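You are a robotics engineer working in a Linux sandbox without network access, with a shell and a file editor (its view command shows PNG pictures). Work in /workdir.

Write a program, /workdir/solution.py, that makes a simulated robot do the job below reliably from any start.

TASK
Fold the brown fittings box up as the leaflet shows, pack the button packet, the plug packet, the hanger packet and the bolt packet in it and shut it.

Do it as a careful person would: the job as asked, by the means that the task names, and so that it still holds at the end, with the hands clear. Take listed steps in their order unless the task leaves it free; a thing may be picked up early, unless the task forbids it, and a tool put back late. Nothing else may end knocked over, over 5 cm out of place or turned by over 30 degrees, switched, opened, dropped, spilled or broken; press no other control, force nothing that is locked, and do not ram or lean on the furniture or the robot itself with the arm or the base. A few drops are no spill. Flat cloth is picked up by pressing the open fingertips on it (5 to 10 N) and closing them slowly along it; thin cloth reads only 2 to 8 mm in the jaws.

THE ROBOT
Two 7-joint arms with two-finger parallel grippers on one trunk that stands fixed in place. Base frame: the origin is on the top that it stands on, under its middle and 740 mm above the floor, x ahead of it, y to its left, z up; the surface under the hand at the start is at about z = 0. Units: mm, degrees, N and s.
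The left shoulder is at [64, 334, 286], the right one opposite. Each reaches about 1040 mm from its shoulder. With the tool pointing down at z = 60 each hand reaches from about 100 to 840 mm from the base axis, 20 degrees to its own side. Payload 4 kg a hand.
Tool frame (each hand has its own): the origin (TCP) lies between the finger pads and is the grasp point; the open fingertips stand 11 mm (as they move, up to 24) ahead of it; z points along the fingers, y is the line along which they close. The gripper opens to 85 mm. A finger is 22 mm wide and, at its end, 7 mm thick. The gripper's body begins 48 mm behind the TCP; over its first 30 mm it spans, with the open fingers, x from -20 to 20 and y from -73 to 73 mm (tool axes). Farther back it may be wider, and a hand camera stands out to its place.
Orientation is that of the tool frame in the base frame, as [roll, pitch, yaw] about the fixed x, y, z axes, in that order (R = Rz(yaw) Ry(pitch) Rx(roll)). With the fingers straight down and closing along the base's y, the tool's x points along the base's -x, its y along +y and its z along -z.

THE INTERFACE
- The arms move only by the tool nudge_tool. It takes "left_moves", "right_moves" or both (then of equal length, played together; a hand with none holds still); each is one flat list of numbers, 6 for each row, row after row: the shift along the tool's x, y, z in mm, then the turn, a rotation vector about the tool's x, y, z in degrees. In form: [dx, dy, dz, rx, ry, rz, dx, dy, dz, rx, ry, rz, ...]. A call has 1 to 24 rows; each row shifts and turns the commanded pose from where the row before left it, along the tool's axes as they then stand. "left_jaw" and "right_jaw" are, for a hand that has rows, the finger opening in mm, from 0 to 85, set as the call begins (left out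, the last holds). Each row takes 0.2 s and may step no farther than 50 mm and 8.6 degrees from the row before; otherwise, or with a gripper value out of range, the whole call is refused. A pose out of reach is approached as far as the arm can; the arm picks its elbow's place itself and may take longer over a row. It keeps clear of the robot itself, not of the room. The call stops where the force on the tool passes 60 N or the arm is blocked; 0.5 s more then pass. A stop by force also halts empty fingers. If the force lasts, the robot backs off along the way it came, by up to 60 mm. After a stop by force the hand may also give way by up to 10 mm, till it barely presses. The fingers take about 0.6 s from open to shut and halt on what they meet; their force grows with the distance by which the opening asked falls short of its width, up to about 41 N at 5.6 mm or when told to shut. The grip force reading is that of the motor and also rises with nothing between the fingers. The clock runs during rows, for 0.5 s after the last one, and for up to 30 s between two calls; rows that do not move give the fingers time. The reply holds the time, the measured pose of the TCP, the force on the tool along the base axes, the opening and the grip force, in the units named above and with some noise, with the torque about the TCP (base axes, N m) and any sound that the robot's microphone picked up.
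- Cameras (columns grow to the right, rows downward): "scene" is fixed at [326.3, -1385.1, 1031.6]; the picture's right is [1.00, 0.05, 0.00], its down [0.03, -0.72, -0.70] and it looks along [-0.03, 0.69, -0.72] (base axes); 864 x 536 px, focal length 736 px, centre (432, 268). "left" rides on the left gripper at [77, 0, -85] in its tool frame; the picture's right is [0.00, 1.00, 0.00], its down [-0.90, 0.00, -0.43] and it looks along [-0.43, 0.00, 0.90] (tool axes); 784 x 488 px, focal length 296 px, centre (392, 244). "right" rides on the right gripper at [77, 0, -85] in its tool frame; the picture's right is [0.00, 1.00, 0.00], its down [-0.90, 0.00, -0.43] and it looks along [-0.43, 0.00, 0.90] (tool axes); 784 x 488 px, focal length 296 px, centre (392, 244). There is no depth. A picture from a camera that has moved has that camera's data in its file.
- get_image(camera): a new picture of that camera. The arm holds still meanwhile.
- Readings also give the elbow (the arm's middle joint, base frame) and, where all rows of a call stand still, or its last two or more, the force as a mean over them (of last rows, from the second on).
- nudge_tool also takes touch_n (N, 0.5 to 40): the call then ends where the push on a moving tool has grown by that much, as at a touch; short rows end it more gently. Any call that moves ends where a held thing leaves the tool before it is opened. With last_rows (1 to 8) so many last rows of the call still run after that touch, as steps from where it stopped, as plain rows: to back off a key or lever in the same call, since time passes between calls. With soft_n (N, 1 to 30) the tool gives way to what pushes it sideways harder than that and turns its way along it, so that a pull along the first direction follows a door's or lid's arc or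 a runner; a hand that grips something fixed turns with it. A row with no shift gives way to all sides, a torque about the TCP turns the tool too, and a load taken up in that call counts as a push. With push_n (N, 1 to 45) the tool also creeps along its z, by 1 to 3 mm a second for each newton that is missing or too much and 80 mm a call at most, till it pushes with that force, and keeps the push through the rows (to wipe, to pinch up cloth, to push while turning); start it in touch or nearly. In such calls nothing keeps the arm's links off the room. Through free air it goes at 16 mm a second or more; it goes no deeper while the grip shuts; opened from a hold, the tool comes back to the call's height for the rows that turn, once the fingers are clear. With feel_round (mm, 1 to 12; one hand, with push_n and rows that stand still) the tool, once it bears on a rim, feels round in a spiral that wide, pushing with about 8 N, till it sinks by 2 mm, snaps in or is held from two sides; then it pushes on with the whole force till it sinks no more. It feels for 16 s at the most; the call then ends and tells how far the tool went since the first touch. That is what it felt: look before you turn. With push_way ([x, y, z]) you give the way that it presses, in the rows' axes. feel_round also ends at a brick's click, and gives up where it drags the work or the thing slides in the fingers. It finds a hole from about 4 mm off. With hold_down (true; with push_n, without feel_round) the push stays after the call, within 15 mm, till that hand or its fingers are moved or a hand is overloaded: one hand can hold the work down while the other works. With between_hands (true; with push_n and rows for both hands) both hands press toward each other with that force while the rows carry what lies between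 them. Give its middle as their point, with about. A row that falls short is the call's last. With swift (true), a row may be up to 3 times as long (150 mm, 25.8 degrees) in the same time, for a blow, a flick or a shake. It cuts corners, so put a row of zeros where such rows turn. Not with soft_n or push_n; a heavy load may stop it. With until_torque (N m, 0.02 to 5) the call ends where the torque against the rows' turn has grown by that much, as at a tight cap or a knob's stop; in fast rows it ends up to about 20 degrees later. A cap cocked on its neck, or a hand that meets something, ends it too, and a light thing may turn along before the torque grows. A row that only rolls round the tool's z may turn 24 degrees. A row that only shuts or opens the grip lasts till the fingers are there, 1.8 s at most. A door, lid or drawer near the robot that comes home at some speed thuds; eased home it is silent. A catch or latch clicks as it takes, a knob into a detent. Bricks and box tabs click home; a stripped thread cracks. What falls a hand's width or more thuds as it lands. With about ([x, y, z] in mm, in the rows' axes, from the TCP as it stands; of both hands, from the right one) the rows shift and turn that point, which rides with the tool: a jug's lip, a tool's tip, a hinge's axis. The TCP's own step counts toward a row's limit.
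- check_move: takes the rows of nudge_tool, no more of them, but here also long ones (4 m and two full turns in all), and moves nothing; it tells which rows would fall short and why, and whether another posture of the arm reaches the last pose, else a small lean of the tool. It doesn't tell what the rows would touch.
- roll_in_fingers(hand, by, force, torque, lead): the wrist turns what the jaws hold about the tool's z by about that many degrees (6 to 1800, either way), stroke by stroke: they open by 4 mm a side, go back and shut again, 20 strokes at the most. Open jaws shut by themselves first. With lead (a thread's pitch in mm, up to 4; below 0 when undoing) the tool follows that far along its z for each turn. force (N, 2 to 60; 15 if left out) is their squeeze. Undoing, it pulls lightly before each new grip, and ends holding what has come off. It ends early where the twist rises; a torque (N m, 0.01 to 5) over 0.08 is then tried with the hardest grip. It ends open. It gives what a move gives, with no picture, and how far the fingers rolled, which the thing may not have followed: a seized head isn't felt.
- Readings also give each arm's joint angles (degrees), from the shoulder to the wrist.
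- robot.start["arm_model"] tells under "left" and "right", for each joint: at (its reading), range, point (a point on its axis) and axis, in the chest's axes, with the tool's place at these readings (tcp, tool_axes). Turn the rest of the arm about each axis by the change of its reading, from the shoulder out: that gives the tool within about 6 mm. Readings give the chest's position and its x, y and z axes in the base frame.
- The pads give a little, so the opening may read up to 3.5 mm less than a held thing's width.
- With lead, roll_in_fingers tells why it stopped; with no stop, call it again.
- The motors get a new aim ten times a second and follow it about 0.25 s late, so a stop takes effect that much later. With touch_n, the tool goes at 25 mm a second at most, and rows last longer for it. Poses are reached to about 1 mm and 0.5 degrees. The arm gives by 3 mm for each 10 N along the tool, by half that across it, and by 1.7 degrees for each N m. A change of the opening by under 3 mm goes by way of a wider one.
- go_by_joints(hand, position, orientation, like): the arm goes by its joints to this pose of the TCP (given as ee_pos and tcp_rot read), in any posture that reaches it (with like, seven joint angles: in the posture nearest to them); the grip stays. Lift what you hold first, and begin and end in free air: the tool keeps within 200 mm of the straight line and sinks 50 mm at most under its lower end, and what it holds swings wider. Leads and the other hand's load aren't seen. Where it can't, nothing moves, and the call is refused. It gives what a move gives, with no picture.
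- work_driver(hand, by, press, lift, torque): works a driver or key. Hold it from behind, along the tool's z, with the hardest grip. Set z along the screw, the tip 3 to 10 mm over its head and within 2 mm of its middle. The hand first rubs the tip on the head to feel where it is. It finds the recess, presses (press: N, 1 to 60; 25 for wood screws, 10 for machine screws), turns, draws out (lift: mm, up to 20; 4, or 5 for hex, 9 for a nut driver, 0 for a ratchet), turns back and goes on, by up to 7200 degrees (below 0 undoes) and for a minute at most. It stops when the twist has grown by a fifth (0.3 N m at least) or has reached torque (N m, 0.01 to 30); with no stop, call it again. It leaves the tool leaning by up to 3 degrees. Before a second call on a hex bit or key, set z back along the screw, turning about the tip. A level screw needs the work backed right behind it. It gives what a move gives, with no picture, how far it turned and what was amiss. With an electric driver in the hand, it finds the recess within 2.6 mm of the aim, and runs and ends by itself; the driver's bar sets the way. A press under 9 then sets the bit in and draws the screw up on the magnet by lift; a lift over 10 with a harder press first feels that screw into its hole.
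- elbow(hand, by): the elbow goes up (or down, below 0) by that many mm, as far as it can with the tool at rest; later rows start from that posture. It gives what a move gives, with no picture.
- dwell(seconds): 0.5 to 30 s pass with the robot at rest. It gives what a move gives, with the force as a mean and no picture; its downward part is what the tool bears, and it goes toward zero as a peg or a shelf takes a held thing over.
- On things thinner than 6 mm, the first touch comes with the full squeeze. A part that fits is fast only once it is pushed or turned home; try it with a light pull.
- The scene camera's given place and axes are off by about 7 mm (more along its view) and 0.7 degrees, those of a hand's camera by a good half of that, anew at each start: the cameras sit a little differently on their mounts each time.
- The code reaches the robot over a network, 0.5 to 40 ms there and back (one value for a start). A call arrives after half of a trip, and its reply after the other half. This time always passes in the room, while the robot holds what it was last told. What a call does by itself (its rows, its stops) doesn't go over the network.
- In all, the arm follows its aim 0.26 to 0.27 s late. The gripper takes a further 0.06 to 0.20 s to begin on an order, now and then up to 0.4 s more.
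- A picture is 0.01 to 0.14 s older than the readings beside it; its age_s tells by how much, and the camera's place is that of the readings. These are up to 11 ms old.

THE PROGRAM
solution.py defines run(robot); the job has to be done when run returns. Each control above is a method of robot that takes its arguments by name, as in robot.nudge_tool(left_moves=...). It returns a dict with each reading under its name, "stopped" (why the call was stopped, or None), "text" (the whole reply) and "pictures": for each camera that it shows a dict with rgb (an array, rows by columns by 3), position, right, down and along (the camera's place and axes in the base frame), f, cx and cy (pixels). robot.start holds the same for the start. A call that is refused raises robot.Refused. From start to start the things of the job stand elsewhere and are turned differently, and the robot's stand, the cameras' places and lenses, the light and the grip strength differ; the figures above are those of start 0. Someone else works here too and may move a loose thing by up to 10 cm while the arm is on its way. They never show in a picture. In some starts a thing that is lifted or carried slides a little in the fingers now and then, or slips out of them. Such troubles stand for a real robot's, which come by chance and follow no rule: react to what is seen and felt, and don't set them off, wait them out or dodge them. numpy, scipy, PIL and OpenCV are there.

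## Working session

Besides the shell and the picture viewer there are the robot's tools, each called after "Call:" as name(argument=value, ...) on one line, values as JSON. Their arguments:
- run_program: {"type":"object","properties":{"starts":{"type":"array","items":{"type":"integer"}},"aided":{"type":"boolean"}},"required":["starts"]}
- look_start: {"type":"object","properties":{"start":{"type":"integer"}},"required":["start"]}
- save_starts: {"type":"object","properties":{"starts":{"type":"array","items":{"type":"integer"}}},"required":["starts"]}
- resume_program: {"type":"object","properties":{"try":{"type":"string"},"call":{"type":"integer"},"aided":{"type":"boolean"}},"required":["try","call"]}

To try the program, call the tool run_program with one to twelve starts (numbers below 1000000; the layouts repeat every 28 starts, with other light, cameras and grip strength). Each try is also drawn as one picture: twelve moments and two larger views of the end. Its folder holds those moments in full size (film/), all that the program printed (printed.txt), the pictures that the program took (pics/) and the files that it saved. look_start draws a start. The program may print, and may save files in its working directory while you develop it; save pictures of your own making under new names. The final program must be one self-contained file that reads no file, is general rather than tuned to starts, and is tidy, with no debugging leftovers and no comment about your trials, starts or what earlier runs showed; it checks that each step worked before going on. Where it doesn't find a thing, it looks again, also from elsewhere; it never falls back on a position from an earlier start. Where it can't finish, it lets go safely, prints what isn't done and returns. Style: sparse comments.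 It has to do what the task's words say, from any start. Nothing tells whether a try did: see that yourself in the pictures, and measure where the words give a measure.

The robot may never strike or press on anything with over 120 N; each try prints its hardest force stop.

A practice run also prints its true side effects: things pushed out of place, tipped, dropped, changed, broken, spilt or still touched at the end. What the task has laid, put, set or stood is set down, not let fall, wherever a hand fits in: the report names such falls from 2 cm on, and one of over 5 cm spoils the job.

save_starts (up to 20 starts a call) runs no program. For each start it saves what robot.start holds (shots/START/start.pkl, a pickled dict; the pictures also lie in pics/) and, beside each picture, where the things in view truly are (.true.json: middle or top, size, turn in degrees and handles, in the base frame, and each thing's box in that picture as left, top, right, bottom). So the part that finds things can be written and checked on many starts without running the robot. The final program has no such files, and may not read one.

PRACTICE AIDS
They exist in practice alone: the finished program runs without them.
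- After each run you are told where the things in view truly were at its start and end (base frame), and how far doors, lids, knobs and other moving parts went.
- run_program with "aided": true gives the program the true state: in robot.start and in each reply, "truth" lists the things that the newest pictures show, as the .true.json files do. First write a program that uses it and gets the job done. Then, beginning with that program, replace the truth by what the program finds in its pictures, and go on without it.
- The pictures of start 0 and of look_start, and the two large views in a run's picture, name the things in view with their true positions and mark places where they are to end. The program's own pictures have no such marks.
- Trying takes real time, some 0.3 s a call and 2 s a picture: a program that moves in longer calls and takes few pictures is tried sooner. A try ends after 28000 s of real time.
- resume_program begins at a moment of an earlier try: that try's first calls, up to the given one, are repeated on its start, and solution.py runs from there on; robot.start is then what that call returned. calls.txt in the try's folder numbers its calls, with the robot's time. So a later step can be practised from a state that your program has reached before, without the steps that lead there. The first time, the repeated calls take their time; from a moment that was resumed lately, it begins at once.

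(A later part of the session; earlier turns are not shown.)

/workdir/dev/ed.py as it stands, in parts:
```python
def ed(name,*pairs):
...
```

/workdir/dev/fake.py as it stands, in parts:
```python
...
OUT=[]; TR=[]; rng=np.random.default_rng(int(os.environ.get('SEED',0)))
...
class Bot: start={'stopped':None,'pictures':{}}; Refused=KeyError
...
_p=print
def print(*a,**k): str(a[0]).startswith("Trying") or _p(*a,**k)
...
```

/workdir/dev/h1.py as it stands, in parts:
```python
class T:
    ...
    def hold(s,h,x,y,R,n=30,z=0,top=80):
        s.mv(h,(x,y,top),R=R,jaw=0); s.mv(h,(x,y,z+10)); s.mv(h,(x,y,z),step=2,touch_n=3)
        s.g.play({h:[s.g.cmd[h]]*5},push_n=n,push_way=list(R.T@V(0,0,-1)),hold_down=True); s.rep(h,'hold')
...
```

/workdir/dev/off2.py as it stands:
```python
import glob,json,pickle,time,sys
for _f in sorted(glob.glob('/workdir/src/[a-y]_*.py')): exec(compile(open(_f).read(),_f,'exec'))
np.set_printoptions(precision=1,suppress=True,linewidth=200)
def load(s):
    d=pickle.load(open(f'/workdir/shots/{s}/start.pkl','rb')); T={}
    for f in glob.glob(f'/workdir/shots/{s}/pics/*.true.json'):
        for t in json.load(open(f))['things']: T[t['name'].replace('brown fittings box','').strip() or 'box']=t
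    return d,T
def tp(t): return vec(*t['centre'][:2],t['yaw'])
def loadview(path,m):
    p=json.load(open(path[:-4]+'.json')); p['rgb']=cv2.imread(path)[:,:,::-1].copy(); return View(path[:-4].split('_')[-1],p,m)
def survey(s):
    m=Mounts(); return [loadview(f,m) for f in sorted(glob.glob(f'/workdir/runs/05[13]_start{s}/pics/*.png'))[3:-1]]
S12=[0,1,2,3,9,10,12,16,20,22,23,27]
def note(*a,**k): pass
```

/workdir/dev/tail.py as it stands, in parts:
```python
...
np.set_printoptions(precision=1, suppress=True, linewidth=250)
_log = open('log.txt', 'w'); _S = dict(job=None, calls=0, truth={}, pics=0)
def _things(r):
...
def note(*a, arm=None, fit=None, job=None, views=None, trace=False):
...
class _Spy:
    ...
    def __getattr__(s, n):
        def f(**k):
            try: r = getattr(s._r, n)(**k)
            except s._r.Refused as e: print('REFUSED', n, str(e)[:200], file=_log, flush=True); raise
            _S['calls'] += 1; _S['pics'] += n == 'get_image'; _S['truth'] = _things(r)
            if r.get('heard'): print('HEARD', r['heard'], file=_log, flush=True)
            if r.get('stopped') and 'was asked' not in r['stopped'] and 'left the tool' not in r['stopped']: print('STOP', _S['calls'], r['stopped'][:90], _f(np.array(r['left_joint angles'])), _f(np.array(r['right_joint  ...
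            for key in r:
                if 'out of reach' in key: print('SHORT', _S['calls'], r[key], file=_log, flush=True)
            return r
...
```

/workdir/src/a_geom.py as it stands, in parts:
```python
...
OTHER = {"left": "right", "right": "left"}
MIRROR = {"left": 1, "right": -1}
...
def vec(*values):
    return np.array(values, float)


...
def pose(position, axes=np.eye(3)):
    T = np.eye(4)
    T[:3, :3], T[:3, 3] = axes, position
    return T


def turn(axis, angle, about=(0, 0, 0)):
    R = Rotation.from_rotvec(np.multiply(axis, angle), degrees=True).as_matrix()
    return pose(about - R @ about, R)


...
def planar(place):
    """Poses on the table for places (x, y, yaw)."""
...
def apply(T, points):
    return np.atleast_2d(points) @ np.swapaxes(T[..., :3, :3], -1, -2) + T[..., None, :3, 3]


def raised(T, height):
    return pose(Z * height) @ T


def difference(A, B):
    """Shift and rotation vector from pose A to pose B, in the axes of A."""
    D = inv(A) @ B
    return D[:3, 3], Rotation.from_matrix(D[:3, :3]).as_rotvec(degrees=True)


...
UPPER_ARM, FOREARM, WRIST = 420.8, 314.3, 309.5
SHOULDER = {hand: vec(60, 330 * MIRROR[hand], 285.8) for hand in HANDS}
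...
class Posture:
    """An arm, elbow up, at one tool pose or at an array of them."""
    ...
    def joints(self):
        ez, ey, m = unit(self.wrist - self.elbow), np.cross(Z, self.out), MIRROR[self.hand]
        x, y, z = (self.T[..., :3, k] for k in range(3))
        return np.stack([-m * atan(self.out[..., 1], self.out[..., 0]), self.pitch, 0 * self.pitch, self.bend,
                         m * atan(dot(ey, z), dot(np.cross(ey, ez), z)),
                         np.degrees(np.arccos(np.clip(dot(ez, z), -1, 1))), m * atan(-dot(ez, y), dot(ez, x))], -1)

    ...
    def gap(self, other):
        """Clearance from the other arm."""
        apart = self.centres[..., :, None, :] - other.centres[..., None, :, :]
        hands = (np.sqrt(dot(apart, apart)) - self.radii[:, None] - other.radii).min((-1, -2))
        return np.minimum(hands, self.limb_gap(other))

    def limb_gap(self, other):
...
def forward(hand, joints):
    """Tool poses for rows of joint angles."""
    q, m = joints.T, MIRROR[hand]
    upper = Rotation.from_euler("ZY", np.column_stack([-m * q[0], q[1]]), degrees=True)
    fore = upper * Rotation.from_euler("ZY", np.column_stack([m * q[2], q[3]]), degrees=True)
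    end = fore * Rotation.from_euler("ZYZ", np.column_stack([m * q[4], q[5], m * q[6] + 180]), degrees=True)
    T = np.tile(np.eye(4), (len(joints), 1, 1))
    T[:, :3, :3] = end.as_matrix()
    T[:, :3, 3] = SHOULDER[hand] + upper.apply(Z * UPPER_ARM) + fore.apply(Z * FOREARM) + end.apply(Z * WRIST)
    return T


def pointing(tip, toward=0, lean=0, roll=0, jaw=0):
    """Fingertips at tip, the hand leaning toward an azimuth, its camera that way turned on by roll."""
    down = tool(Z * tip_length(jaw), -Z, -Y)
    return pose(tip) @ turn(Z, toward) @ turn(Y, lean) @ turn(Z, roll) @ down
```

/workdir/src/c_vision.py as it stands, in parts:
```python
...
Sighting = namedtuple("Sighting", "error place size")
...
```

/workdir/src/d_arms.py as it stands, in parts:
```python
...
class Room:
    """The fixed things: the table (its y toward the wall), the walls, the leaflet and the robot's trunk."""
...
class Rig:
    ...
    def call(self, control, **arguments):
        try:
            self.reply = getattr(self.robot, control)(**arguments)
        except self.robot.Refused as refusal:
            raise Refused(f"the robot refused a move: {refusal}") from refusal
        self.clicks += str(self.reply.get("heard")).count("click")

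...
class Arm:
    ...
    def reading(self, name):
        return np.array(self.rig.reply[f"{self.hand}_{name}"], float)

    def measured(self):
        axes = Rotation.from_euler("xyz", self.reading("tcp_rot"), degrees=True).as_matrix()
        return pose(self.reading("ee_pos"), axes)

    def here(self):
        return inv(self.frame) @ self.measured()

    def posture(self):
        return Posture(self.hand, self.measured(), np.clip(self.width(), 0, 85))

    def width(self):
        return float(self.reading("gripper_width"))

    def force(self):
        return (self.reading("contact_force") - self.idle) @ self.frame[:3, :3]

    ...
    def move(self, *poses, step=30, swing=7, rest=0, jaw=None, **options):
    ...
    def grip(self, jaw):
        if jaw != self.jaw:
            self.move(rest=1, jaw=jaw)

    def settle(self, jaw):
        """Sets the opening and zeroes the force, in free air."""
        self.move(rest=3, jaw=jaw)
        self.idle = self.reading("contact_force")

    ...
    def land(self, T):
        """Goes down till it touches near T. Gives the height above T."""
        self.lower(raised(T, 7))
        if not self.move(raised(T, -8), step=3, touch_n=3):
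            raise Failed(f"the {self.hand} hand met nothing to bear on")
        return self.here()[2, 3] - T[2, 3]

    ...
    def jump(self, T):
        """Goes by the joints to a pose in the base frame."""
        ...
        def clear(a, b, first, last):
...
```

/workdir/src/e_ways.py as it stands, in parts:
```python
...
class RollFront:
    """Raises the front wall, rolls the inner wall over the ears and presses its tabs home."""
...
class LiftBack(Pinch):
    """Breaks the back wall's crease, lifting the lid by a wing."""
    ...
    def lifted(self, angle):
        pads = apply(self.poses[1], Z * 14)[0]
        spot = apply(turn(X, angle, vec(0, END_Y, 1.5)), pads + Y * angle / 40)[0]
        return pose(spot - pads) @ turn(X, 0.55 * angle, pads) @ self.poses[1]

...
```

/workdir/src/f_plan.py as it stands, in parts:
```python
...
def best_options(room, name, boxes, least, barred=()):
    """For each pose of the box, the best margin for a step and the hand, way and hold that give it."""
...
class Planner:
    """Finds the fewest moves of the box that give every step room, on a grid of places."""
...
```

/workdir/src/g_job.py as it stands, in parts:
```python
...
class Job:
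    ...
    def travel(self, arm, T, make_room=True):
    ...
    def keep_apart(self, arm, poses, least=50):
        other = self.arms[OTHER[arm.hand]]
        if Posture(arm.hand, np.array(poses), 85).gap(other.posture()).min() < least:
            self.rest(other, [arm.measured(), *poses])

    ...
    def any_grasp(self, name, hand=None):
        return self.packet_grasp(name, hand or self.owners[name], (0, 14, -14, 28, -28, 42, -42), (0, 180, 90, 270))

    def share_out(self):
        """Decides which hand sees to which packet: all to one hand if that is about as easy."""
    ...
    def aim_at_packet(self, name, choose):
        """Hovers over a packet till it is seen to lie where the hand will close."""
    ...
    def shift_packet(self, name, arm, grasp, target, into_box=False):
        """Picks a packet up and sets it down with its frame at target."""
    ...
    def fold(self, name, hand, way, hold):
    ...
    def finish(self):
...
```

```bash
cd /workdir && ./lg 058 13 '1,200p' 200 | head -40; tail -n 45 runs/058_start13/calls.txt | cut -c1-260 | grep -v get_image | head -30; ./fk 13 14
```

```text
start
room 0.26 [266 -157 -45] 3.2 [501 -85 -46]
find_box (([266 -237 66] 0.27 0.83)) sh 0.83 pic9 ERR [-0.9 0.4 0.1]
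packet button (1.60 [316 -601 156] (66 40 20))
packet plug (1.77 [265 -490 18] (64 42 18))
packet hanger (2.30 [562 -405 147] (70 40 18))
packet bolt (1.49 [474 -501 147] (62 36 18))
packet plug (1.26 [265 -491 18] (64 42 18))
park plug right 20.6 [540 -700 0.0] 20.6 0
picked plug 0 1 4 e 0 1 0 F 0 -1 1 w 41.2 box [81 242 48]
put plug 0 0 4 e 0 0 0 F 0 0 2 w 41.2 box [-273 464 66]
== (side 1) call 33 t 98.5 cpu 62
check_box [-0.7 0.6 0.0] sh 0.77 pic12 ERR [-0.6 1.2 -0.1]
bear -20 -48 6 e 0 -1 4 F 0 0 13 w 0.1 box [0.6 -1.2 0.1]
hold 40 -20 -48 5 e 0 0 4 F 0 2 42 w 0.1 box [0.6 -1.2 0.1]
hold 40 -20 -48 5 e 0 -1 4 F 2 1 40 w 0.1 box [0.6 -1.2 0.1]
check_box [0.5 -0.3 0.0] sh 0.75 pic15 ERR [-0.7 0.6 -0.1]
pry 0.04 8 118 25 2 e 6 0 0 F 8 0 3 w 41.5 box [0.7 -0.6 0.1]
pry 0.04 10.7 118 25 1 e 8 0 0 F 10 2 5 w 42.3 box [0.7 -0.6 0.1]
pry 0.04 12.0 117 25 1 e 9 0 0 F 11 2 4 w 43.1 box [0.7 -0.6 0.1]
lifted 100 26 39 e 8 1 0 F 12 3 7 w 43.1 rs=46 box [-0.6 -0.1 0.6]
bent 41 25 33 e 1 0 3 F 1 0 3 w 40.3 rs=130 box [-0.6 -0.1 0.6]
eased -20 -48 6 e 0 -2 5 F 0 0 4 w 0.1 rs=75 box [-0.7 -0.7 0.6]
packet button (1.13 [316 -601 156] (66 40 20))
park button right 22.0 [720 -440 0.0] 22.0 0
picked button 0 1 5 e 0 1 0 F 0 0 0 w 39.7 box [193 -312 -89]
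put button 1 0 5 e 0 0 0 F 0 1 1 w 39.7 box [-454 203 67]
packet hanger (1.35 [562 -405 147] (70 40 18))
park hanger right 22.0 [720 -320 0.0] 22.0 0
picked hanger 1 0 3 e 1 0 -1 F 0 1 -1 w 40.2 box [340 21 -80]
put hanger 0 0 3 e 0 0 0 F 1 -1 0 w 40.2 box [-454 83 67]
packet bolt (0.92 [474 -501 147] (62 36 18))
park bolt right 22.0 [200 40 120] 22.0 0
picked bolt 0 0 5 e 0 0 0 F -1 0 1 w 35.9 box [318 -108 -80]
put bolt -1 0 6 e 0 0 0 F -1 1 0 w 35.9 box [318 -108 -80]
FAILED the right arm found no way call 104 t 269.8 cpu 86 travel < travel < shift_packet < park
find_box (([266 -237 66] 0.56 0.72) ([266 -237 66] 0.56 0.73)) sh 0.73 pic23 ERR [-0.5 0.1 -0.4]
packet button (2.04 [720 -440 1.5] (66 40 20))
packet plug (1.68 [541 -700 0.0] (64 42 18))
packet hanger (2.23 [719 -321 1.5] (70 40 18))
94 234.7 s go_by_joints
95 236.0 s nudge_tool
97 245.9 s nudge_tool
98 249.3 s nudge_tool
99 250.9 s nudge_tool
100 252.7 s nudge_tool
101 265.8 s nudge_tool
102 267.1 s nudge_tool
103 268.3 s nudge_tool
104 269.8 s nudge_tool
111 274.8 s go_by_joints
112 276.1 s nudge_tool
114 286.2 s nudge_tool
115 289.5 s nudge_tool
116 291.2 s nudge_tool
117 292.9 s nudge_tool
118 306.3 s nudge_tool
119 307.7 s nudge_tool
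120 309.1 s nudge_tool
121 310.7 s nudge_tool
128 315.5 s go_by_joints
129 317.0 s nudge_tool
131 326.2 s nudge_tool
132 329.6 s nudge_tool
133 330.7 s nudge_tool
134 332.4 s nudge_tool
135 346.4 s nudge_tool
136 348.0 s nudge_tool
137 348.9 s nudge_tool
138 350.4 s nudge_tool
13 [ 267. -236.   66.] P(pl r 420,-700 21) s+L18 P(bu r 520,-640 22) P(ha r 660,-440 22) P(bo r 600,-560 22) [l>307,-356,76] s-R21 e+-L22 e--R22 e++L22 [r>227,-256,-164] e-+R22 frL21 inL20 w-R15 [r>447,-376,56] w+L20 flL22 baL22 paR22 liL17 | jumps 55 55s
14 [ 113. -177. -179.] P(pl r 320,-580 22) P(ha r -60,200 22) s-L15 [l>233,-97,-179] s+L21 e--R22 e-+R22 P(bu r -220,-560 21) P(bo r -120,-640 5) [l>213,-77,11] e+-R22 e++L22 frL21 inR16 w+R19 w-R21 [l>233,223,-179] flL18 baR22 paR22 liR20 | jumps 111 63s
```

```bash
cd /workdir && cat > dev/nw2.py <<'E'
import sys; A=sys.argv[1:]; sys.argv=sys.argv[:1]
exec(open('/workdir/dev/fake.py').read()); CNT=[]
def load_state(r,c):
    global J
    st=pickle.load(open(f'/workdir/runs/{r}/state{c}.pkl','rb'))
    J=Job(Bot()); J.done,J.place,J.room=st['done'],st['place'],Room(*st['room'])
    J.packets={k:Sighting(*v) for k,v in st['packets'].items()}
    for h,(aim,jaw) in st['arms'].items(): J.arms[h].aim,J.arms[h].jaw=aim,jaw
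    J.planner=Planner(J.room,*st['grid'])
_tr=Job.travel
def tr(s,arm,T,mr=True):
    o=s.arms[OTHER[arm.hand]]; a=arm.posture().joints; t=time.time()
    try: _tr(s,arm,T,mr)
    except NoWay:
        _p('NOWAY',arm.hand,mr,'from',arm.aim[:3,3],a,'to',T[:3,3],Posture(arm.hand,T).joints,'other',o.aim[:3,3],o.posture().joints,'goalgap',Posture(arm.hand,T,0).gap(o.posture()),'room',s.room.gap(Posture(arm.hand,T,40)),'%.1f'%(time.time()-t))
        pickle.dump((arm.hand,arm.aim,T,o.aim,arm.width(),o.jaw,s.done,s.place,s.room.table,s.room.leaflet),open('/tmp/noway%d.pkl'%len(NW),'wb')); NW.append(1)
        raise
Job.travel=tr; NW=[]
for a in A:
    r,c=a.split(':'); load_state(r,c); Job.survey=lambda j:None
    try: J.finish()
    except SystemExit: pass
    _p(' '.join(OUT)); OUT.clear()
E
ls runs/058_start14/*.pkl runs/058_start13/*.pkl; ./lg 058 14 '1,2000p' 200 | grep -n -E 'FAILED|park|==|refused|STOP' | tail -30; OMP_NUM_THREADS=1 python3 dev/nw2.py 058_start13:33
```

```text
runs/058_start13/fits.pkl
runs/058_start13/state33.pkl
runs/058_start14/fits.pkl
runs/058_start14/state109.pkl
runs/058_start14/state143.pkl
runs/058_start14/state174.pkl
runs/058_start14/state204.pkl
runs/058_start14/state225.pkl
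runs/058_start14/state255.pkl
runs/058_start14/state285.pkl
runs/058_start14/state315.pkl
runs/058_start14/state361.pkl
runs/058_start14/state393.pkl
runs/058_start14/state451.pkl
runs/058_start14/state474.pkl
runs/058_start14/state49.pkl
runs/058_start14/state508.pkl
runs/058_start14/state86.pkl
9:park plug right 22.0 [280 320 0.0] 22.0 0
13:park hanger right 22.0 [0.0 140 60] 22.0 0
16:== (side -1) call 49 t 154.5 cpu 69
27:== (left [213 -139 161]) call 86 t 224.5 cpu 71
31:== (side 1) call 109 t 274.8 cpu 75
42:== (ear -1 -1) call 143 t 335.2 cpu 77
51:== (ear -1 1) call 174 t 396.4 cpu 80
60:== (left [233 -319 1.3]) call 204 t 450.0 cpu 82
77:== (ear 1 -1) call 225 t 499.2 cpu 84
86:== (ear 1 1) call 255 t 552.3 cpu 85
95:== front call 285 t 606.4 cpu 87
107:== inner call 315 t 650.5 cpu 89
127:== (wing -1) call 361 t 722.5 cpu 90
138:== flap call 393 t 777.6 cpu 92
150:refused left 10 [88 -4.4 -4.8 110 8.7 52 17] [108 -16 -0.0 83 18 41 31] [66 28 0.8 106 3.8 53 -69]
152:refused left 7 [100 -4.9 -2.0 95 -11 41 34] [110 -9.2 -0.0 79 -3.8 28 20] [66 28 0.8 106 3.8 53 -69]
154:park plug right 22.0 [320 -580 0.0] 22.0 0
157:== (left [253 101 181]) call 451 t 896.3 cpu 96
172:== (wing 1) call 474 t 946.8 cpu 97
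183:== back call 508 t 1002.8 cpu 98
193:park bolt right 2.56 [280 320 180] 2.56 0
196:FAILED the right arm found no way call 557 t 1118.3 cpu 102 travel < travel < shift_packet < park
202:FAILED the right arm found no way call 563 t 1118.3 cpu 106 travel < travel < hover < aim_at_packet
208:FAILED the right arm found no way call 569 t 1118.3 cpu 110 travel < travel < hover < aim_at_packet
s+L19 P(bu r 400,-700 22) P(ha r 640,-440 22) P(bo r 580,-580 22) [l>306,-357,76] s-R21 e+-L22 e--R22 e++L22 [r>226,-257,-164] e-+R22 frL21 inL20 w-R15 flR17 [r>446,-357,66] w+L21 baL22 paR22 liL19
```

```bash
cd /workdir && ./lg 058 14 '183,210p' 200; cat > /tmp/t1.py <<'E'
import sys; sys.argv=sys.argv[:1]
exec(open('/workdir/dev/nw2.py').read())
load_state('058_start13',33); J.share_out()
ch=best_options(J.room,('side',1),planar([J.place]),1)[1][0]; J.fold(('side',1),*ch); J.done|={('side',1)}
for name,pl in (('button',(720,-440,0)),('hanger',(720,-320,0)),('bolt',(200,40,120))):
    arm,g=J.aim_at_packet(name,partial(J.any_grasp,hand='right')); J.keep_apart(arm,planar(pl)@np.array(g.poses))
    try: J.shift_packet(name,arm,g,planar(pl))
    except NoWay: _p('nw')
E
OMP_NUM_THREADS=1 python3 /tmp/t1.py;  OMP_NUM_THREADS=1 python3 dev/nw2.py 058_start14:508
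```

```text
== back call 508 t 1002.8 cpu 98
check_box [-0.1 0.9 0.0] sh 0.90 pic95 ERR [1.3 -2.3 -0.3]
bear 0 -15 5 e 1 0 6 F 2 0 16 w 0.0 box [-1.3 2.3 0.3]
hold 40 0 -15 5 e -1 0 5 F 3 -2 39 w 0.0 box [-1.3 2.3 0.3]
hold 40 0 -15 5 e -3 1 5 F -1 -1 40 w 0.0 box [-1.3 2.3 0.3]
check_box [0.1 -0.7 0.1] sh 0.85 pic98 ERR [1.2 -1.6 -0.2]
pinch -82 226 26 e -1 1 0 F 1 1 1 w 3.5 llw=89 box [-1.2 1.6 0.2]
back -82 140 135 e -1 1 2 F 2 4 -4 w 2.8 bw=67 iw=97 l=-16 wt=82 box [-1.2 1.6 0.2]
eased 3 -16 6 e 0 1 6 F -1 1 4 w 0.0 bw=18 box [0.7 2.2 0.3]
packet bolt (0.94 [27 241 154] (62 36 18))
park bolt right 2.56 [280 320 180] 2.56 0
picked bolt 0 -3 3 e 0 0 0 F 0 -1 1 w 61.9 box [-261 29 27]
put bolt -1 -2 3 e 0 0 0 F 1 0 1 w 61.9 box [-261 29 27]
FAILED the right arm found no way call 557 t 1118.3 cpu 102 travel < travel < shift_packet < park
find_box (([250 104 -538] 1.37 0.88) ([229 -183 -25] 4.1 0.12)) sh 0.88 pic102 ERR [0.4 -1.0 0.0]
packet button (1.76 [185 283 42] (66 40 20))
packet plug (2.04 [320 -581 1.5] (64 42 18))
packet hanger (2.70 [-2.6 138 60] (70 40 18))
packet bolt (0.91 [29 240 154] (62 36 18))
FAILED the right arm found no way call 563 t 1118.3 cpu 106 travel < travel < hover < aim_at_packet
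find_box (([250 104 -538] 1.37 0.87) ([229 -183 -25] 4.1 0.12)) sh 0.87 pic108 ERR [0.4 -1.1 0.1]
packet button (1.78 [185 283 42] (66 40 20))
packet plug (2.02 [320 -582 1.5] (64 42 18))
packet hanger (2.86 [-2.5 138 60] (70 40 18))
packet bolt (0.85 [29 240 154] (62 36 18))
FAILED the right arm found no way call 569 t 1118.3 cpu 110 travel < travel < hover < aim_at_packet
END t 1118.3 cpu 110

NOWAY left False from [ 297.1 -105.8  130.3] [ 57.3  33.1   0.   96.8  -9.3  46.1 -27.1] to [-193.7  422.3  210. ] [-160.     2.3    0.   124.1    0.    53.6   -0. ] other [ 474.3 -500.8  134.2] [-22.4  30.1   0.  100.9  -0.   49.  -10.6] goalgap 576.3405863290666 room 76.7672751748951 1.1
NOWAY left False from [ 297.1 -105.8  130.3] [ 57.3  33.1   0.   96.8  -9.3  46.1 -27.1] to [-173.8  465.   210. ] [-150.     2.3    0.   124.1    0.    53.6   -0. ] other [ 474.3 -500.8  134.2] [-22.4  30.1   0.  100.9  -0.   49.  -10.6] goalgap 577.509474822427 room 55.9009614365487 1.0
NOWAY left False from [ 297.1 -105.8  130.3] [ 57.3  33.1   0.   96.8  -9.3  46.1 -27.1] to [-146.8  503.6  210. ] [-140.     2.3    0.   124.1    0.    53.6   -0. ] other [ 474.3 -500.8  134.2] [-22.4  30.1   0.  100.9  -0.   49.  -10.6] goalgap 578.5583913452485 room 45.306856305611646 1.0
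NOWAY left False from [ 297.1 -105.8  130.3] [ 57.3  33.1   0.   96.8  -9.3  46.1 -27.1] to [-113.6  536.8  210. ] [-130.     2.3    0.   124.1    0.    53.6    0. ] other [ 474.3 -500.8  134.2] [-22.4  30.1   0.  100.9  -0.   49.  -10.6] goalgap 579.45600489953 room 45.306856305611646 1.0
NOWAY left False from [ 297.1 -105.8  130.3] [ 57.3  33.1   0.   96.8  -9.3  46.1 -27.1] to [-193.7  422.3  430. ] [-160.    -5.8   -0.    89.4    0.    96.4   -0. ] other [ 474.3 -500.8  134.2] [-22.4  30.1   0.  100.9  -0.   49.  -10.6] goalgap 566.7493302107695 room 68.40963691523294 1.1
NOWAY left False from [ 297.1 -105.8  130.3] [ 57.3  33.1   0.   96.8  -9.3  46.1 -27.1] to [-173.8  465.   430. ] [-150.    -5.8   -0.    89.4    0.    96.4   -0. ] other [ 474.3 -500.8  134.2] [-22.4  30.1   0.  100.9  -0.   49.  -10.6] goalgap 563.8213590561706 room 55.900961436548684 1.1
NOWAY left False from [ 297.1 -105.8  130.3] [ 57.3  33.1   0.   96.8  -9.3  46.1 -27.1] to [-193.7  422.3  210. ] [-160.     2.3    0.   124.1    0.    53.6   -0. ] other [ 474.3 -500.8  134.2] [-22.4  30.1   0.  100.9  -0.   49.  -10.6] goalgap 576.3405863290666 room 76.7672751748951 1.1
NOWAY left False from [ 297.1 -105.8  130.3] [ 57.3  33.1   0.   96.8  -9.3  46.1 -27.1] to [-173.8  465.   210. ] [-150.     2.3    0.   124.1    0.    53.6   -0. ] other [ 474.3 -500.8  134.2] [-22.4  30.1   0.  100.9  -0.   49.  -10.6] goalgap 577.509474822427 room 55.9009614365487 1.0
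NOWAY left False from [ 297.1 -105.8  130.3] [ 57.3  33.1   0.   96.8  -9.3  46.1 -27.1] to [-146.8  503.6  210. ] [-140.     2.3    0.   124.1    0.    53.6   -0. ] other [ 474.3 -500.8  134.2] [-22.4  30.1   0.  100.9  -0.   49.  -10.6] goalgap 578.5583913452485 room 45.306856305611646 1.0
NOWAY left False from [ 297.1 -105.8  130.3] [ 57.3  33.1   0.   96.8  -9.3  46.1 -27.1] to [-113.6  536.8  210. ] [-130.     2.3    0.   124.1    0.    53.6    0. ] other [ 474.3 -500.8  134.2] [-22.4  30.1   0.  100.9  -0.   49.  -10.6] goalgap 579.45600489953 room 45.306856305611646 1.0
NOWAY left False from [ 297.1 -105.8  130.3] [ 57.3  33.1   0.   96.8  -9.3  46.1 -27.1] to [-193.7  422.3  430. ] [-160.    -5.8   -0.    89.4    0.    96.4   -0. ] other [ 474.3 -500.8  134.2] [-22.4  30.1   0.  100.9  -0.   49.  -10.6] goalgap 566.7493302107695 room 68.40963691523294 1.1
NOWAY left False from [ 297.1 -105.8  130.3] [ 57.3  33.1   0.   96.8  -9.3  46.1 -27.1] to [-173.8  465.   430. ] [-150.    -5.8   -0.    89.4    0.    96.4   -0. ] other [ 474.3 -500.8  134.2] [-22.4  30.1   0.  100.9  -0.   49.  -10.6] goalgap 563.8213590561706 room 55.900961436548684 1.0
NOWAY right False from [ 474.3 -500.8  134.2] [-22.4  30.1   0.  100.9  -0.   49.  -10.6] to [200.   40.  134.2] [  69.3   24.7    0.   110.9   -0.    44.4 -129.3] other [ 297.1 -105.8  130.3] [ 57.3  33.1   0.   96.8  -9.3  46.1 -27.1] goalgap -19.446260631507243 room 84.65030397966696 0.0
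NOWAY right True from [ 474.3 -500.8  134.2] [-22.4  30.1   0.  100.9  -0.   49.  -10.6] to [200.   40.  134.2] [  69.3   24.7    0.   110.9   -0.    44.4 -129.3] other [ 297.1 -105.8  130.3] [ 57.3  33.1   0.   96.8  -9.3  46.1 -27.1] goalgap -19.446260631507243 room 84.65030397966696 6.2
nw
baR22 P(bo r 280,320 3) paR22 liR20
```

```bash
cd /workdir && ls runs/058_start14/pics | tail -30 | tr '\n' ' '; cat runs/058_start14/pics/$(ls runs/058_start14/pics | grep json | tail -2 | head -1); ls runs/058_start14 runs/058_start14/film
```

```text
559_left.json 559_left.png 560_scene.json 560_scene.png 579_right.json 579_right.png 593_left.json 593_left.png 594_right.json 594_right.png 595_scene.json 595_scene.png 596_left.json 596_left.png 597_right.json 597_right.png 598_scene.json 598_scene.png 599_left.json 599_left.png 600_right.json 600_right.png 601_scene.json 601_scene.png 602_left.json 602_left.png 603_right.json 603_right.png 604_scene.json 604_scene.png {"position": [-20.8, 136.7, 168.5], "right": [-0.9053, 0.4248, 0.0029], "down": [0.255, 0.538, 0.8035], "along": [0.3398, 0.728, -0.5954], "f": 296.1, "cx": 392.0, "cy": 244.0, "age_s": 0.033}runs/058_start14:
calls.txt
film
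film.png
fits.pkl
log.txt
pics
printed.txt
solution.py
state109.pkl
state143.pkl
state174.pkl
state204.pkl
state225.pkl
state255.pkl
state285.pkl
state315.pkl
state361.pkl
state393.pkl
state451.pkl
state474.pkl
state49.pkl
state508.pkl
state86.pkl

runs/058_start14/film:
00_0s.png
01_104s.png
02_168s.png
03_306s.png
04_407s.png
05_580s.png
06_656s.png
07_778s.png
08_880s.png
09_1033s.png
10_1120s.png
11_1124s.png
```

```bash
cd /workdir && cat > /tmp/t2.py <<'E'
import sys; sys.argv=sys.argv[:1]
exec(open('/workdir/dev/nw2.py').read())
import json
def toolpose(f):
    j=json.load(open(f)); C=pose(j['position'],Rotation.from_matrix(np.column_stack([j[k] for k in ('right','down','along')])).as_matrix())
    M=pose((77,0,-85),Rotation.from_matrix(np.column_stack([(0,1,0),(-.9,0,-.43),(-.43,0,.9)])).as_matrix()); return C@inv(M)
load_state('058_start14',508); J.done|={'back'}
for h,n in (('left',602),('right',603)): J.arms[h].aim=toolpose(f'/workdir/runs/058_start14/pics/{n}_{h}.json'); _p(h,J.arms[h].aim[:3,3],J.arms[h].posture().joints,J.room.gap(J.arms[h].posture()))
J.arms['right'].jaw=72
_p(J.arms['right'].posture().gap(J.arms['left'].posture()), J.room.table, J.room.leaflet, J.place)
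J.packets['bolt']=Sighting(1,vec(29,240,154),(62,36,18))
try: J.travel(J.arms['right'],planar((280,320,180))@J.any_grasp('bolt','right').poses[0])
except NoWay: _p('nw')
_p(J.any_grasp('bolt','right')[:4],J.any_grasp('bolt','left')[:4], CNT)
E
OMP_NUM_THREADS=1 python3 /tmp/t2.py
```

```text
left [-223.8  569.1  208.4] [-139.8   15.1    0.   108.5    0.1   56.4   -0.2] 15.471607942897187
right [ 24.9 234.4 129.5] [102.5  33.6   0.  104.4  42.   25.1 106.5] 13.450954669931637
154.0305860092265 [  21. -199.   90.] [-171.  -99.   92.] [ 250.7  104.3 -538.4]
(np.float64(6.266311634136571), 'right', 85, 62) (0, None, None, None) ['go_by_joints', 'go_by_joints', 'go_by_joints', 'go_by_joints']
```

View /workdir/runs/058_start14/film/11_1124s.png

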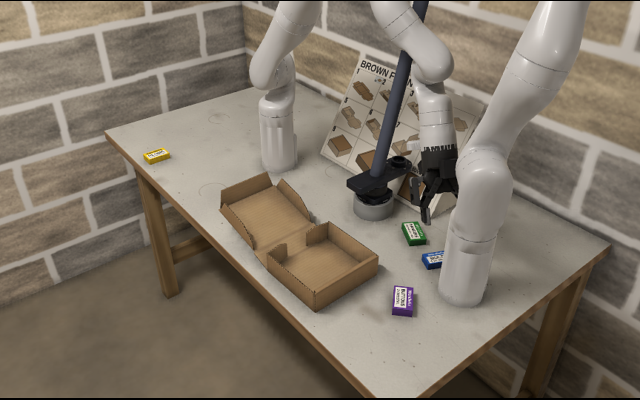

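```bash
cd /workdir && cat exp; grep -h elbow runs/058_*/log.txt | head -20; ./lg 058 7 '1,2000p' 200 | grep -E 'FAILED|==|STOP|room' | tail -8; python3 - <<'E'
exec(open('/workdir/dev/ed.py').read())
s=open('/workdir/dev/tail.py').read()
s=s.replace("""            if r.get('heard')""","""            if n != 'get_image': _rec.write(_pk.dumps((_S['calls'], n, k, {q: r[q] for q in r if q.startswith(('left_', 'right_', 'time', 'stopped'))}))); _rec.flush()
            if r.get('heard')""").replace("_log = open('log.txt', 'w');","_log = open('log.txt', 'w'); _rec = open('rec.bin', 'wb');")
open('/workdir/dev/tail.py','w').write(s)
E
cat dev/ed.py
```

```text
#!/bin/bash
# exp FILE [build args]
f=$1; shift; cd /workdir; ./build "$@" && cat $f >> solution.py
  elbow 7.4 [-42 32 -18 123 22 28 64]
  elbow 7.4 [-35 32 -21 125 25 27 82]
  elbow 5.7 [-21 31 -23 129 29 25 90]
  elbow 7.1 [-10 28 -19 134 26 21 92]
  elbow 6.1 [-45 34 -14 116 15 32 52]
  elbow 9.6 [-40 35 -14 116 16 31 74]
  elbow 6.3 [-34 34 -18 118 20 30 93]
  elbow 8.4 [-15 31 -16 125 20 26 103]
  elbow 5.8 [-5.0 30 -15 126 19 25 104]
  elbow 5.4 [65 37 -5.8 108 5.7 35 -118]
  elbow 8.0 [56 38 -7.1 106 7.0 36 -80]
  elbow 6.2 [49 40 -11 102 11 39 -50]
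  elbow 11.5 [55 48 -7.9 84 7.6 49 -17]
  elbow 25.4 [7.9 37 -18 128 -43 26 -43]
  elbow 6.4 [34 44 -14 105 -13 52 -37]
  elbow 10.0 [51 45 -7.3 101 -8.3 60 -20]
  elbow 5.5 [59 53 -12 72 12 56 61]
  elbow 9.3 [60 53 -13 72 12 56 88]
  elbow 13.3 [69 49 -4.4 79 4.0 52 120]
  elbow 6.2 [71 61 20 53 -19 68 65]
STOP 338 stopped in row 4 (left hand): the arm was blocked
FAILED stopped in row 4 (left hand): the arm was blocked call 338 t 717.9 cpu 86 play < move < perform < fold
== inner call 350 t 729.5 cpu 89
STOP 374 stopped in row 4 (left hand): the arm was blocked
FAILED stopped in row 4 (left hand): the arm was blocked call 374 t 773.7 cpu 89 play < move < perform < fold
== inner call 386 t 785.1 cpu 93
STOP 410 stopped in row 4 (left hand): the arm was blocked (upper arm on something outside)
FAILED stopped in row 4 (left hand): the arm was blocked (upper arm on something outside) call 410 t 828.9 cpu 93 play < move < perform < fold
def ed(name,*pairs):
    import glob
    p=glob.glob(f'/workdir/src/{name}_*.py')[0]; s=open(p).read()
    for a,b in zip(pairs[::2],pairs[1::2]):
        if isinstance(a,tuple):
            i=s.index(a[0]); j=s.index(a[1],i+1) if a[1] else len(s); s=s[:i]+b+s[j:]
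        else:
            assert s.count(a)==1,(s.count(a),a); s=s.replace(a,b)
    open(p,'w').write(s)
```

```bash
cd /workdir && cat dev/gaps.py; ./lg 058 7 '1,2000p' 200 | grep -E '== inner|room' | head -2; ./lg 058 24 '1,2000p' 200 | grep -B7 -A3 -E 'STOP'; cat > dev/sw.py <<'E'
# min-norm IK simulation helpers
def full(hand,q):
    q=np.atleast_2d(q); m=MIRROR[hand]
    up=Rotation.from_euler("ZY", np.column_stack([-m*q[:,0],q[:,1]]),degrees=True)
    return forward(hand,q), SHOULDER[hand]+up.apply(Z*UPPER_ARM)
def follow(hand,q,T,W=np.ones(7)):
    q=q.copy()
    for it in range(200):
        Ts=forward(hand,np.vstack([q,q+np.eye(7)*1e-3])); e=np.r_[difference(Ts[0],T)]
        if norm(e)<.05: break
        Jm=np.array([np.r_[difference(Ts[0],t)] for t in Ts[1:]]).T/1e-3
        dq=W*(np.linalg.pinv(Jm*W)@e); q+=dq*min(1,2/np.abs(dq).max())
    return q
def real_posture(hand,q,jaw=0):
    T,e=full(hand,q); P=Posture(hand,T[0],jaw); P.dev=e[0]-P.elbow; P.elbow=e[0]; return P
E
cat > /tmp/t3.py <<'E'
import sys; sys.argv=sys.argv[:1]
exec(open('/workdir/dev/nw2.py').read()); exec(open('/workdir/dev/sw.py').read())
load_state('058_start7',350); B=planar(J.place)
m,ch=best_options(J.room,'inner',B[None],1); hand,way,hold=ch[0]; _p(m,hand,way.pad.skew,way.pad.flip)
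at,shut=way.pad.at,way.pad.shut
q=Posture(hand,B@way.poses[0]).joints; H=Posture(OTHER[hand],B@hold.poses[1])
for T in [shut(212,12),shut(100,80),shut(45,55),shut(190,90),at(200,60,55,30),at(160,42,55,38),at(84,42,55,38),at(84,42,44,10),at(84,7,30,-3)]:
    q=follow(hand,q,B@T); P=real_posture(hand,q); _p(q,Posture(hand,B@T).joints[4:],P.dev,'%.0f %.0f'%(J.room.gap(P),P.limb_gap(H)),'model %.0f'%J.room.gap(Posture(hand,B@T)))
E
OMP_NUM_THREADS=1 python3 /tmp/t3.py
```

```text
import sys; A=sys.argv[1:]; sys.argv=sys.argv[:1]
import pickle
for a in A:
    r,c,name=a.split(':'); name=eval(name); st=pickle.load(open(f'/workdir/runs/{r}/state{c}.pkl','rb'))
    exec(open(f'/workdir/runs/{r}/solution.py').read().split('\nUNTIL=')[0]); np.set_printoptions(precision=0,suppress=True,linewidth=200)
    room=Room(*st['room']); B=planar(st['place']); m,ch=best_options(room,name,B[None],1); hand,way,hold=ch[0]; H=Posture(OTHER[hand],B@hold.poses[1])
    print(a,hand,m,'box',st['place'],'room',*st['room'],'hold',H.joints,H.elbow)
    for T in way.poses+([way.lifted(46)] if name=='back' else [way.pad.at(200,60,55,30)] if name=='inner' else []):
        P=Posture(hand,B@T,way.jaw); cs,rs=P.limb_spheres()
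        print(' ',P.joints,'wrist',P.wrist,'furn %.0f trunk %.0f limbf %.0f limbt %.0f other %.0f limb %.0f'%((room.furniture_gap(P.centres)-P.radii).min(),(room.trunk_gap(P.centres)-P.radii).min(),(room.furniture_gap(cs)-rs).min(),(room.trunk_gap(cs,TRUNK[-1:])-rs).min(),P.gap(H),P.limb_gap(H)))
room 0.19 [336 -227 -44] 1.69 [574 -188 -58]
== inner call 315 t 667.5 cpu 86
== back call 514 t 1100.0 cpu 89
check_box [-2.0 4.5 -0.2] sh 0.66 pic96 ERR [0.4 -0.7 -0.1]
bear 1 -15 6 e -1 3 7 F 0 -2 12 w 0.0 box [-0.4 0.7 0.1]
hold 37.1 1 -15 5 e -1 3 6 F -5 1 39 w 0.0 box [-0.4 0.7 0.1]
hold 37.1 1 -15 5 e 2 3 6 F -1 -1 40 w 0.0 box [-0.4 0.7 0.1]
check_box [0.5 0.4 -0.1] sh 0.50 pic99 ERR [-0.2 -1.0 -0.2]
pinch -82 223 25 e -1 -2 -2 F 0 -2 1 w 2.7 llw=90 box [0.2 1.0 0.2]
STOP 535 stopped in row 9 (left hand): the force on the tool passed its limit at 60 N (the readings are from after the stop); the commanded pose is now the mea
FAILED stopped in row 9 (left hand): the force on the tool passed its limit at 60 N (the readings are from after the stop) call 535 t 1134.4 cpu 90 play < move < perform < fold
find_box (([209 -102 190] 0.79 0.56) ([209 -102 -170] 0.78 0.57)) sh 0.57 pic102 ERR [0.8 -0.4 0.2]
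packet button (inf None None)
[20.4] left 18 1
[ 29.4  47.  -43.2 125.8 -68.2 -12.7 -19.5] [-106.4   17.9   11.7] [135.1  75.6 -41.6] -1 328 model 89
[ 66.2  37.8   9.5 102.3 -52.4  29.5 -48.2] [-42.8  25.6 -55.8] [-24.6 -14.6  -1.5] 105 230 model 105
[ 66.6  45.5  11.   91.5 -51.   32.6 -51.6] [-38.7  28.1 -60.6] [-30.1 -17.8  -2.4] 95 215 model 95
[ 61.9  28.6   2.9 119.2 -59.5  21.8 -38.1] [-57.1  20.6 -40.2] [-6.6 -3.9 -0.1] 119 278 model 116
[  61.    32.3    0.9  126.6 -121.7   18.9   23.8] [-122.3   18.5   24.6] [-2.2 -1.3 -0. ] 106 298 model 106
[  71.4   39.5   13.4  127.5 -141.3   33.6   38.9] [-151.4   29.    52.3] [-40.2 -22.   -3.4] 89 301 model 89
[  65.8   42.8    6.5  113.2 -132.1   23.3   29.8] [-137.8   20.4   37.6] [-19.7 -10.8  -0.9] 87 262 model 87
[  30.    64.4  -62.4   80.8 -131.4  -51.2   55.1] [-26.7  43.1 -72. ] [166.9  84.3 -93.7] -16 203 model 91
[  36.2   73.   -62.5   63.1 -136.7  -69.    65.5] [-20.4  62.1 -78.1] [140.2  76.  -88.6] 21 189 model 74
```

```bash
cd /workdir && python3 dev/gaps.py "058_start7:350:'inner'" "058_start24:514:'back'" && cat > /tmp/t4.py <<'E'
import sys; sys.argv=sys.argv[:1]
import pickle
exec(open('/workdir/runs/058_start24/solution.py').read().split('\nUNTIL=')[0])
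st=pickle.load(open('/workdir/runs/058_start24/state514.pkl','rb'))
room=Room(*st['room']); B=planar(st['place']); m,ch=best_options(room,'back',B[None],1); hand,way,hold=ch[0]
print(way.name,way.lean,way.poses[1].round(2),hold.poses[1].round(3).tolist())
E
python3 /tmp/t4.py
```

```text
058_start7:350:'inner' left [20.] box [ 315. -306. -150.] room [ 336. -227.  -44.] [ 574. -188.  -58.] hold [-32.  35.   0. 132. -20.  40. -10.] [ 263. -459.  631.]
  [ 60.  25.   0. 122. -55.  21. -42.] wrist [235.  31. 404.] furn 135 trunk 110 limbf 112 limbt 243 other 216 limb 286
  [  60.   39.    0.  126. -106.   18.   12.] wrist [235.  31. 311.] furn 96 trunk 85 limbf 123 limbt 229 other 218 limb 316
  [ 60.  45.   0.  92. -39.  28. -61.] wrist [ 318. -115.  354.] furn 95 trunk 149 limbf 128 limbt 224 other 74 limb 215
  [  62.   39.    0.  128. -151.   29.   52.] wrist [221.  33. 309.] furn 89 trunk 133 limbf 127 limbt 216 other 156 limb 301
  [  61.   43.    0.  113. -138.   20.   38.] wrist [258. -33. 309.] furn 87 trunk 149 limbf 129 limbt 224 other 91 limb 262
  [ 59.  60.   0.  63. -20.  62. -78.] wrist [ 379. -211.  326.] furn 74 trunk 154 limbf 135 limbt 211 other 62 limb 189
  [ 59.  49.   0.  66. -20.  66. -81.] wrist [ 367. -188.  426.] furn 123 trunk 153 limbf 129 limbt 221 other 84 limb 173
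  [  60.   32.    0.  127. -122.   19.   25.] wrist [227.  36. 348.] furn 106 trunk 114 limbf 120 limbt 229 other 188 limb 298
058_start24:514:'back' right [22.] box [ 211. -106.  190.] room [280. 200. -90.] [408. 152. -87.] hold [ 82.  42.   0. 107.  29.  35.  63.] [ 97.  50. 598.]
  [-12.  17.   0. 130. -20.  40. -51.] wrist [ 346. -392.  424.] furn 225 trunk 153 limbf 280 limbt 326 other 161 limb 161
  [-12.  29.   0. 135. -32.  25. -37.] wrist [ 346. -392.  350.] furn 215 trunk 153 limbf 260 limbt 350 other 162 limb 162
  [ 14.  14.   0. 134.   5.  32. -97.] wrist [ 323. -266.  428.] furn 170 trunk 147 limbf 302 limbt 302 other 138 limb 143
  [  40.   15.    0.  125.   19.   50. -133.] wrist [ 299. -133.  453.] furn 124 trunk 161 limbf 273 limbt 281 other 91 limb 97
  [  42.   10.    0.  119.   16.   61. -131.] wrist [ 297. -118.  500.] furn 128 trunk 167 limbf 297 limbt 283 other 90 limb 97
  [  30.   13.    0.  129.   16.   43. -122.] wrist [ 309. -185.  448.] furn 143 trunk 152 limbf 285 limbt 289 other 109 limb 126
('wing', -1) 14 [[  0.     1.     0.   -81.7 ]
 [  0.97   0.    -0.24 230.86]
 [ -0.24   0.    -0.97  49.5 ]
 [  0.     0.     0.     1.  ]] [[0.961, 0.0, -0.276, 6.675], [0.0, -1.0, 0.0, -15.0], [-0.276, 0.0, -0.961, 29.311], [0.0, 0.0, 0.0, 1.0]]
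```

```bash
cd /workdir && cat > dev/x_swivel.py <<'E'

def _run(robot):
    job = Job(robot); note('start', job=job); L, R = job.arms['left'], job.arms['right']
    def rep(tag, arm):
        P = arm.posture(); note(tag, arm.reading('joint angles'), P.joints, arm.reading('elbow') - P.elbow, arm.force())
    for arm in (L, R): arm.move(raised(arm.measured(), 350 - arm.measured()[2, 3]))
    R.jump(pointing(vec(250, -650, 300), -60))
    B = planar((315, -306, -150)); way = RollFront(1, 18); at, shut = way.pad.at, way.pad.shut
    L.grip(0); L.jump(B @ way.poses[0]); L.frame = B; rep('hover', L)
    try:
        for T in [shut(212, 60), shut(212, 12), shut(175, 12), shut(100, 80), shut(45, 55), shut(90, 90), shut(190, 90), at(200, 60, 55, 30), at(185, 42, 55, 34), at(160, 42, 55, 38), at(84, 42, 55, 38), at(84, 42, 44, 20), at(84, 42, 44, 10), at(84, 7, 30, -3), at(77, 100, 0, 0)]:
            L.move(T); rep('roll', L)
    except Failed as e: rep('fail ' + str(e), L); L.move(raised(L.here(), 100))
    L.jump(pointing(vec(200, 100, 350), -60)); L.jump(pointing(vec(-100, 130, 450), -130)) if 0 else 0
    B = planar((261, -206, 190)); way = LiftBack(('wing', -1), 14, 1)
    if way.poses[1][0, 1] < 0: way = LiftBack(('wing', -1), 14, -1)
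    R.grip(0); R.jump(B @ way.poses[0]); R.frame = B; rep('hover', R)
    for T in [way.poses[1]] + [way.lifted(a) for a in (15, 30, 45, 56)]:
        R.move(T); rep('back', R)
    R.frame = np.eye(4); T = pointing(vec(260, -400, 3)); R.jump(raised(T, 100)); R.settle(0); R.land(T); T = R.aim
    R.move(raised(T, -5), rest=3); rep('press', R)
    R.move(raised(T, -5) @ turn(Z, 70), rest=3); rep('turned', R)
    for k in range(3):
        job.rig.call('elbow', hand='right', by=60.0); rep('elbow', R); note(job.rig.reply['text'][-300:])
        R.move(rest=3); rep('rest', R)
    R.move(raised(R.aim, 100)); note('up', arm=R)
    R.move(R.aim @ turn(Z, -80)); rep('turned', R)
    t = job.rig.reply['time']; R.jump(R.aim); rep('jump %s' % (job.rig.reply['time'] - t), R)
E
./exp dev/x_swivel.py
```

```text
2067 lines
```

Call:
run_program(starts=[7], aided=true)

```text
start 7: the program ran to its end; ended at 62 s after 26 calls; force stops 0; side effects: none; picture: runs/059_start7/film.png
truly, at the start (base frame, mm): brown fittings box middle [237.0, -405.0, 2.0], turned 70.0 degrees; button packet middle [484.0, -587.0, 10.0], turned -177.0 degrees; brown fittings box inside top [236.0, -404.0, 3.0], turned 70.0 degrees; plug packet middle [651.0, -557.0, 9.0], turned 131.0 degrees; hanger packet middle [533.0, -411.0, 9.0], turned -35.0 degrees; bolt packet middle [385.0, -651.0, 9.0], turned 27.0 degrees; box leaflet middle [574.0, -183.0, 133.0], turned -57.0 degrees; brown fittings box inner wall middle [395.0, -463.0, 2.0], turned to -0.0 degrees (shut 90.0, open 0.0); brown fittings box wall top middle [367.0, -453.0, 2.0], turned to -0.0 degrees (shut 90.0, open 0.0); brown fittings box front wall middle [339.0, -443.0, 2.0], turned to -0.0 degrees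 (shut 90.0, open 0.0); brown fittings box right front ear middle [378.0, -336.0, 2.0], turned to -0.0 degrees (shut 90.0, open 0.0); brown fittings box left front ear middle [299.0, -548.0, 2.0], turned to -0.0 degrees (shut 90.0, open 0.0); brown fittings box right side middle [277.0, -299.0, 2.0], turned to -0.0 degrees (shut 90.0, open 0.0); brown fittings box left side middle [198.0, -511.0, 2.0], turned to 0.0 degrees (shut 90.0, open 0.0); brown fittings box right back ear middle [176.0, -262.0, 2.0], turned to 0.0 degrees (shut 90.0, open 0.0); brown fittings box back wall middle [136.0, -367.0, 2.0], turned to -0.0 degrees (shut 90.0, open 0.0)
truly, at the end (base frame, mm): brown fittings box middle [237.0, -405.0, 2.0], turned 70.0 degrees; button packet middle [484.0, -587.0, 10.0], turned -177.0 degrees; brown fittings box inside top [236.0, -404.0, 3.0], turned 70.0 degrees; plug packet middle [651.0, -557.0, 9.0], turned 131.0 degrees; hanger packet middle [533.0, -411.0, 9.0], turned -35.0 degrees; bolt packet middle [385.0, -651.0, 9.0], turned 27.0 degrees; brown fittings box front wall middle [339.0, -443.0, 2.0], turned to -0.0 degrees (shut 90.0, open 0.0); brown fittings box right side middle [277.0, -299.0, 2.0], turned to -0.0 degrees (shut 90.0, open 0.0); brown fittings box wall top middle [367.0, -453.0, 2.0], turned to -0.0 degrees (shut 90.0, open 0.0); brown fittings box left side middle [198.0, -511.0, 2.0], turned to 0.0 degrees (shut 90.0, open 0.0); brown fittings box back wall middle [136.0, -367.0, 2.0], turned to -0.0 degrees (shut 90.0, open 0.0); brown fittings box right front ear middle [378.0, -336.0, 2.0], turned to -0.0 degrees (shut 90.0, open 0.0); brown fittings box inner wall middle [395.0, -463.0, 2.0], turned to -0.0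 degrees (shut 90.0, open 0.0); brown fittings box left front ear middle [299.0, -548.0, 2.0], turned to -0.0 degrees (shut 90.0, open 0.0); brown fittings box right back ear middle [176.0, -262.0, 2.0], turned to 0.0 degrees (shut 90.0, open 0.0); brown fittings box left back ear middle [97.0, -474.0, 2.0], turned to 0.0 degrees (shut 90.0, open 0.0)
truly, parts that move: brown fittings box inner wall turns from 90 (shut) to 0 (open) degrees: -0 at the start, -0 to -0 on the way, -0 at the end; brown fittings box wall top turns from 90 (shut) to 0 (open) degrees: -0 at the start, -0 to -0 on the way, -0 at the end; brown fittings box front wall turns from 90 (shut) to 0 (open) degrees: -0 at the start, -0 to -0 on the way, -0 at the end; brown fittings box right front ear turns from 90 (shut) to 0 (open) degrees: -0 at the start, -0 to -0 on the way, -0 at the end; brown fittings box left front ear turns from 90 (shut) to 0 (open) degrees: -0 at the start, -0 to -0 on the way, -0 at the end; brown fittings box right side turns from 90 (shut) to 0 (open) degrees: -0 at the start, -0 to -0 on the way, -0 at the end; brown fittings box left side turns from 90 (shut) to 0 (open) degrees: 0 at the start, 0 to 0 on the way, 0 at the end; brown fittings box right back ear turns from 90 (shut) to 0 (open) degrees: 0 at the start, 0 to 0 on the way, 0 at the end
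```

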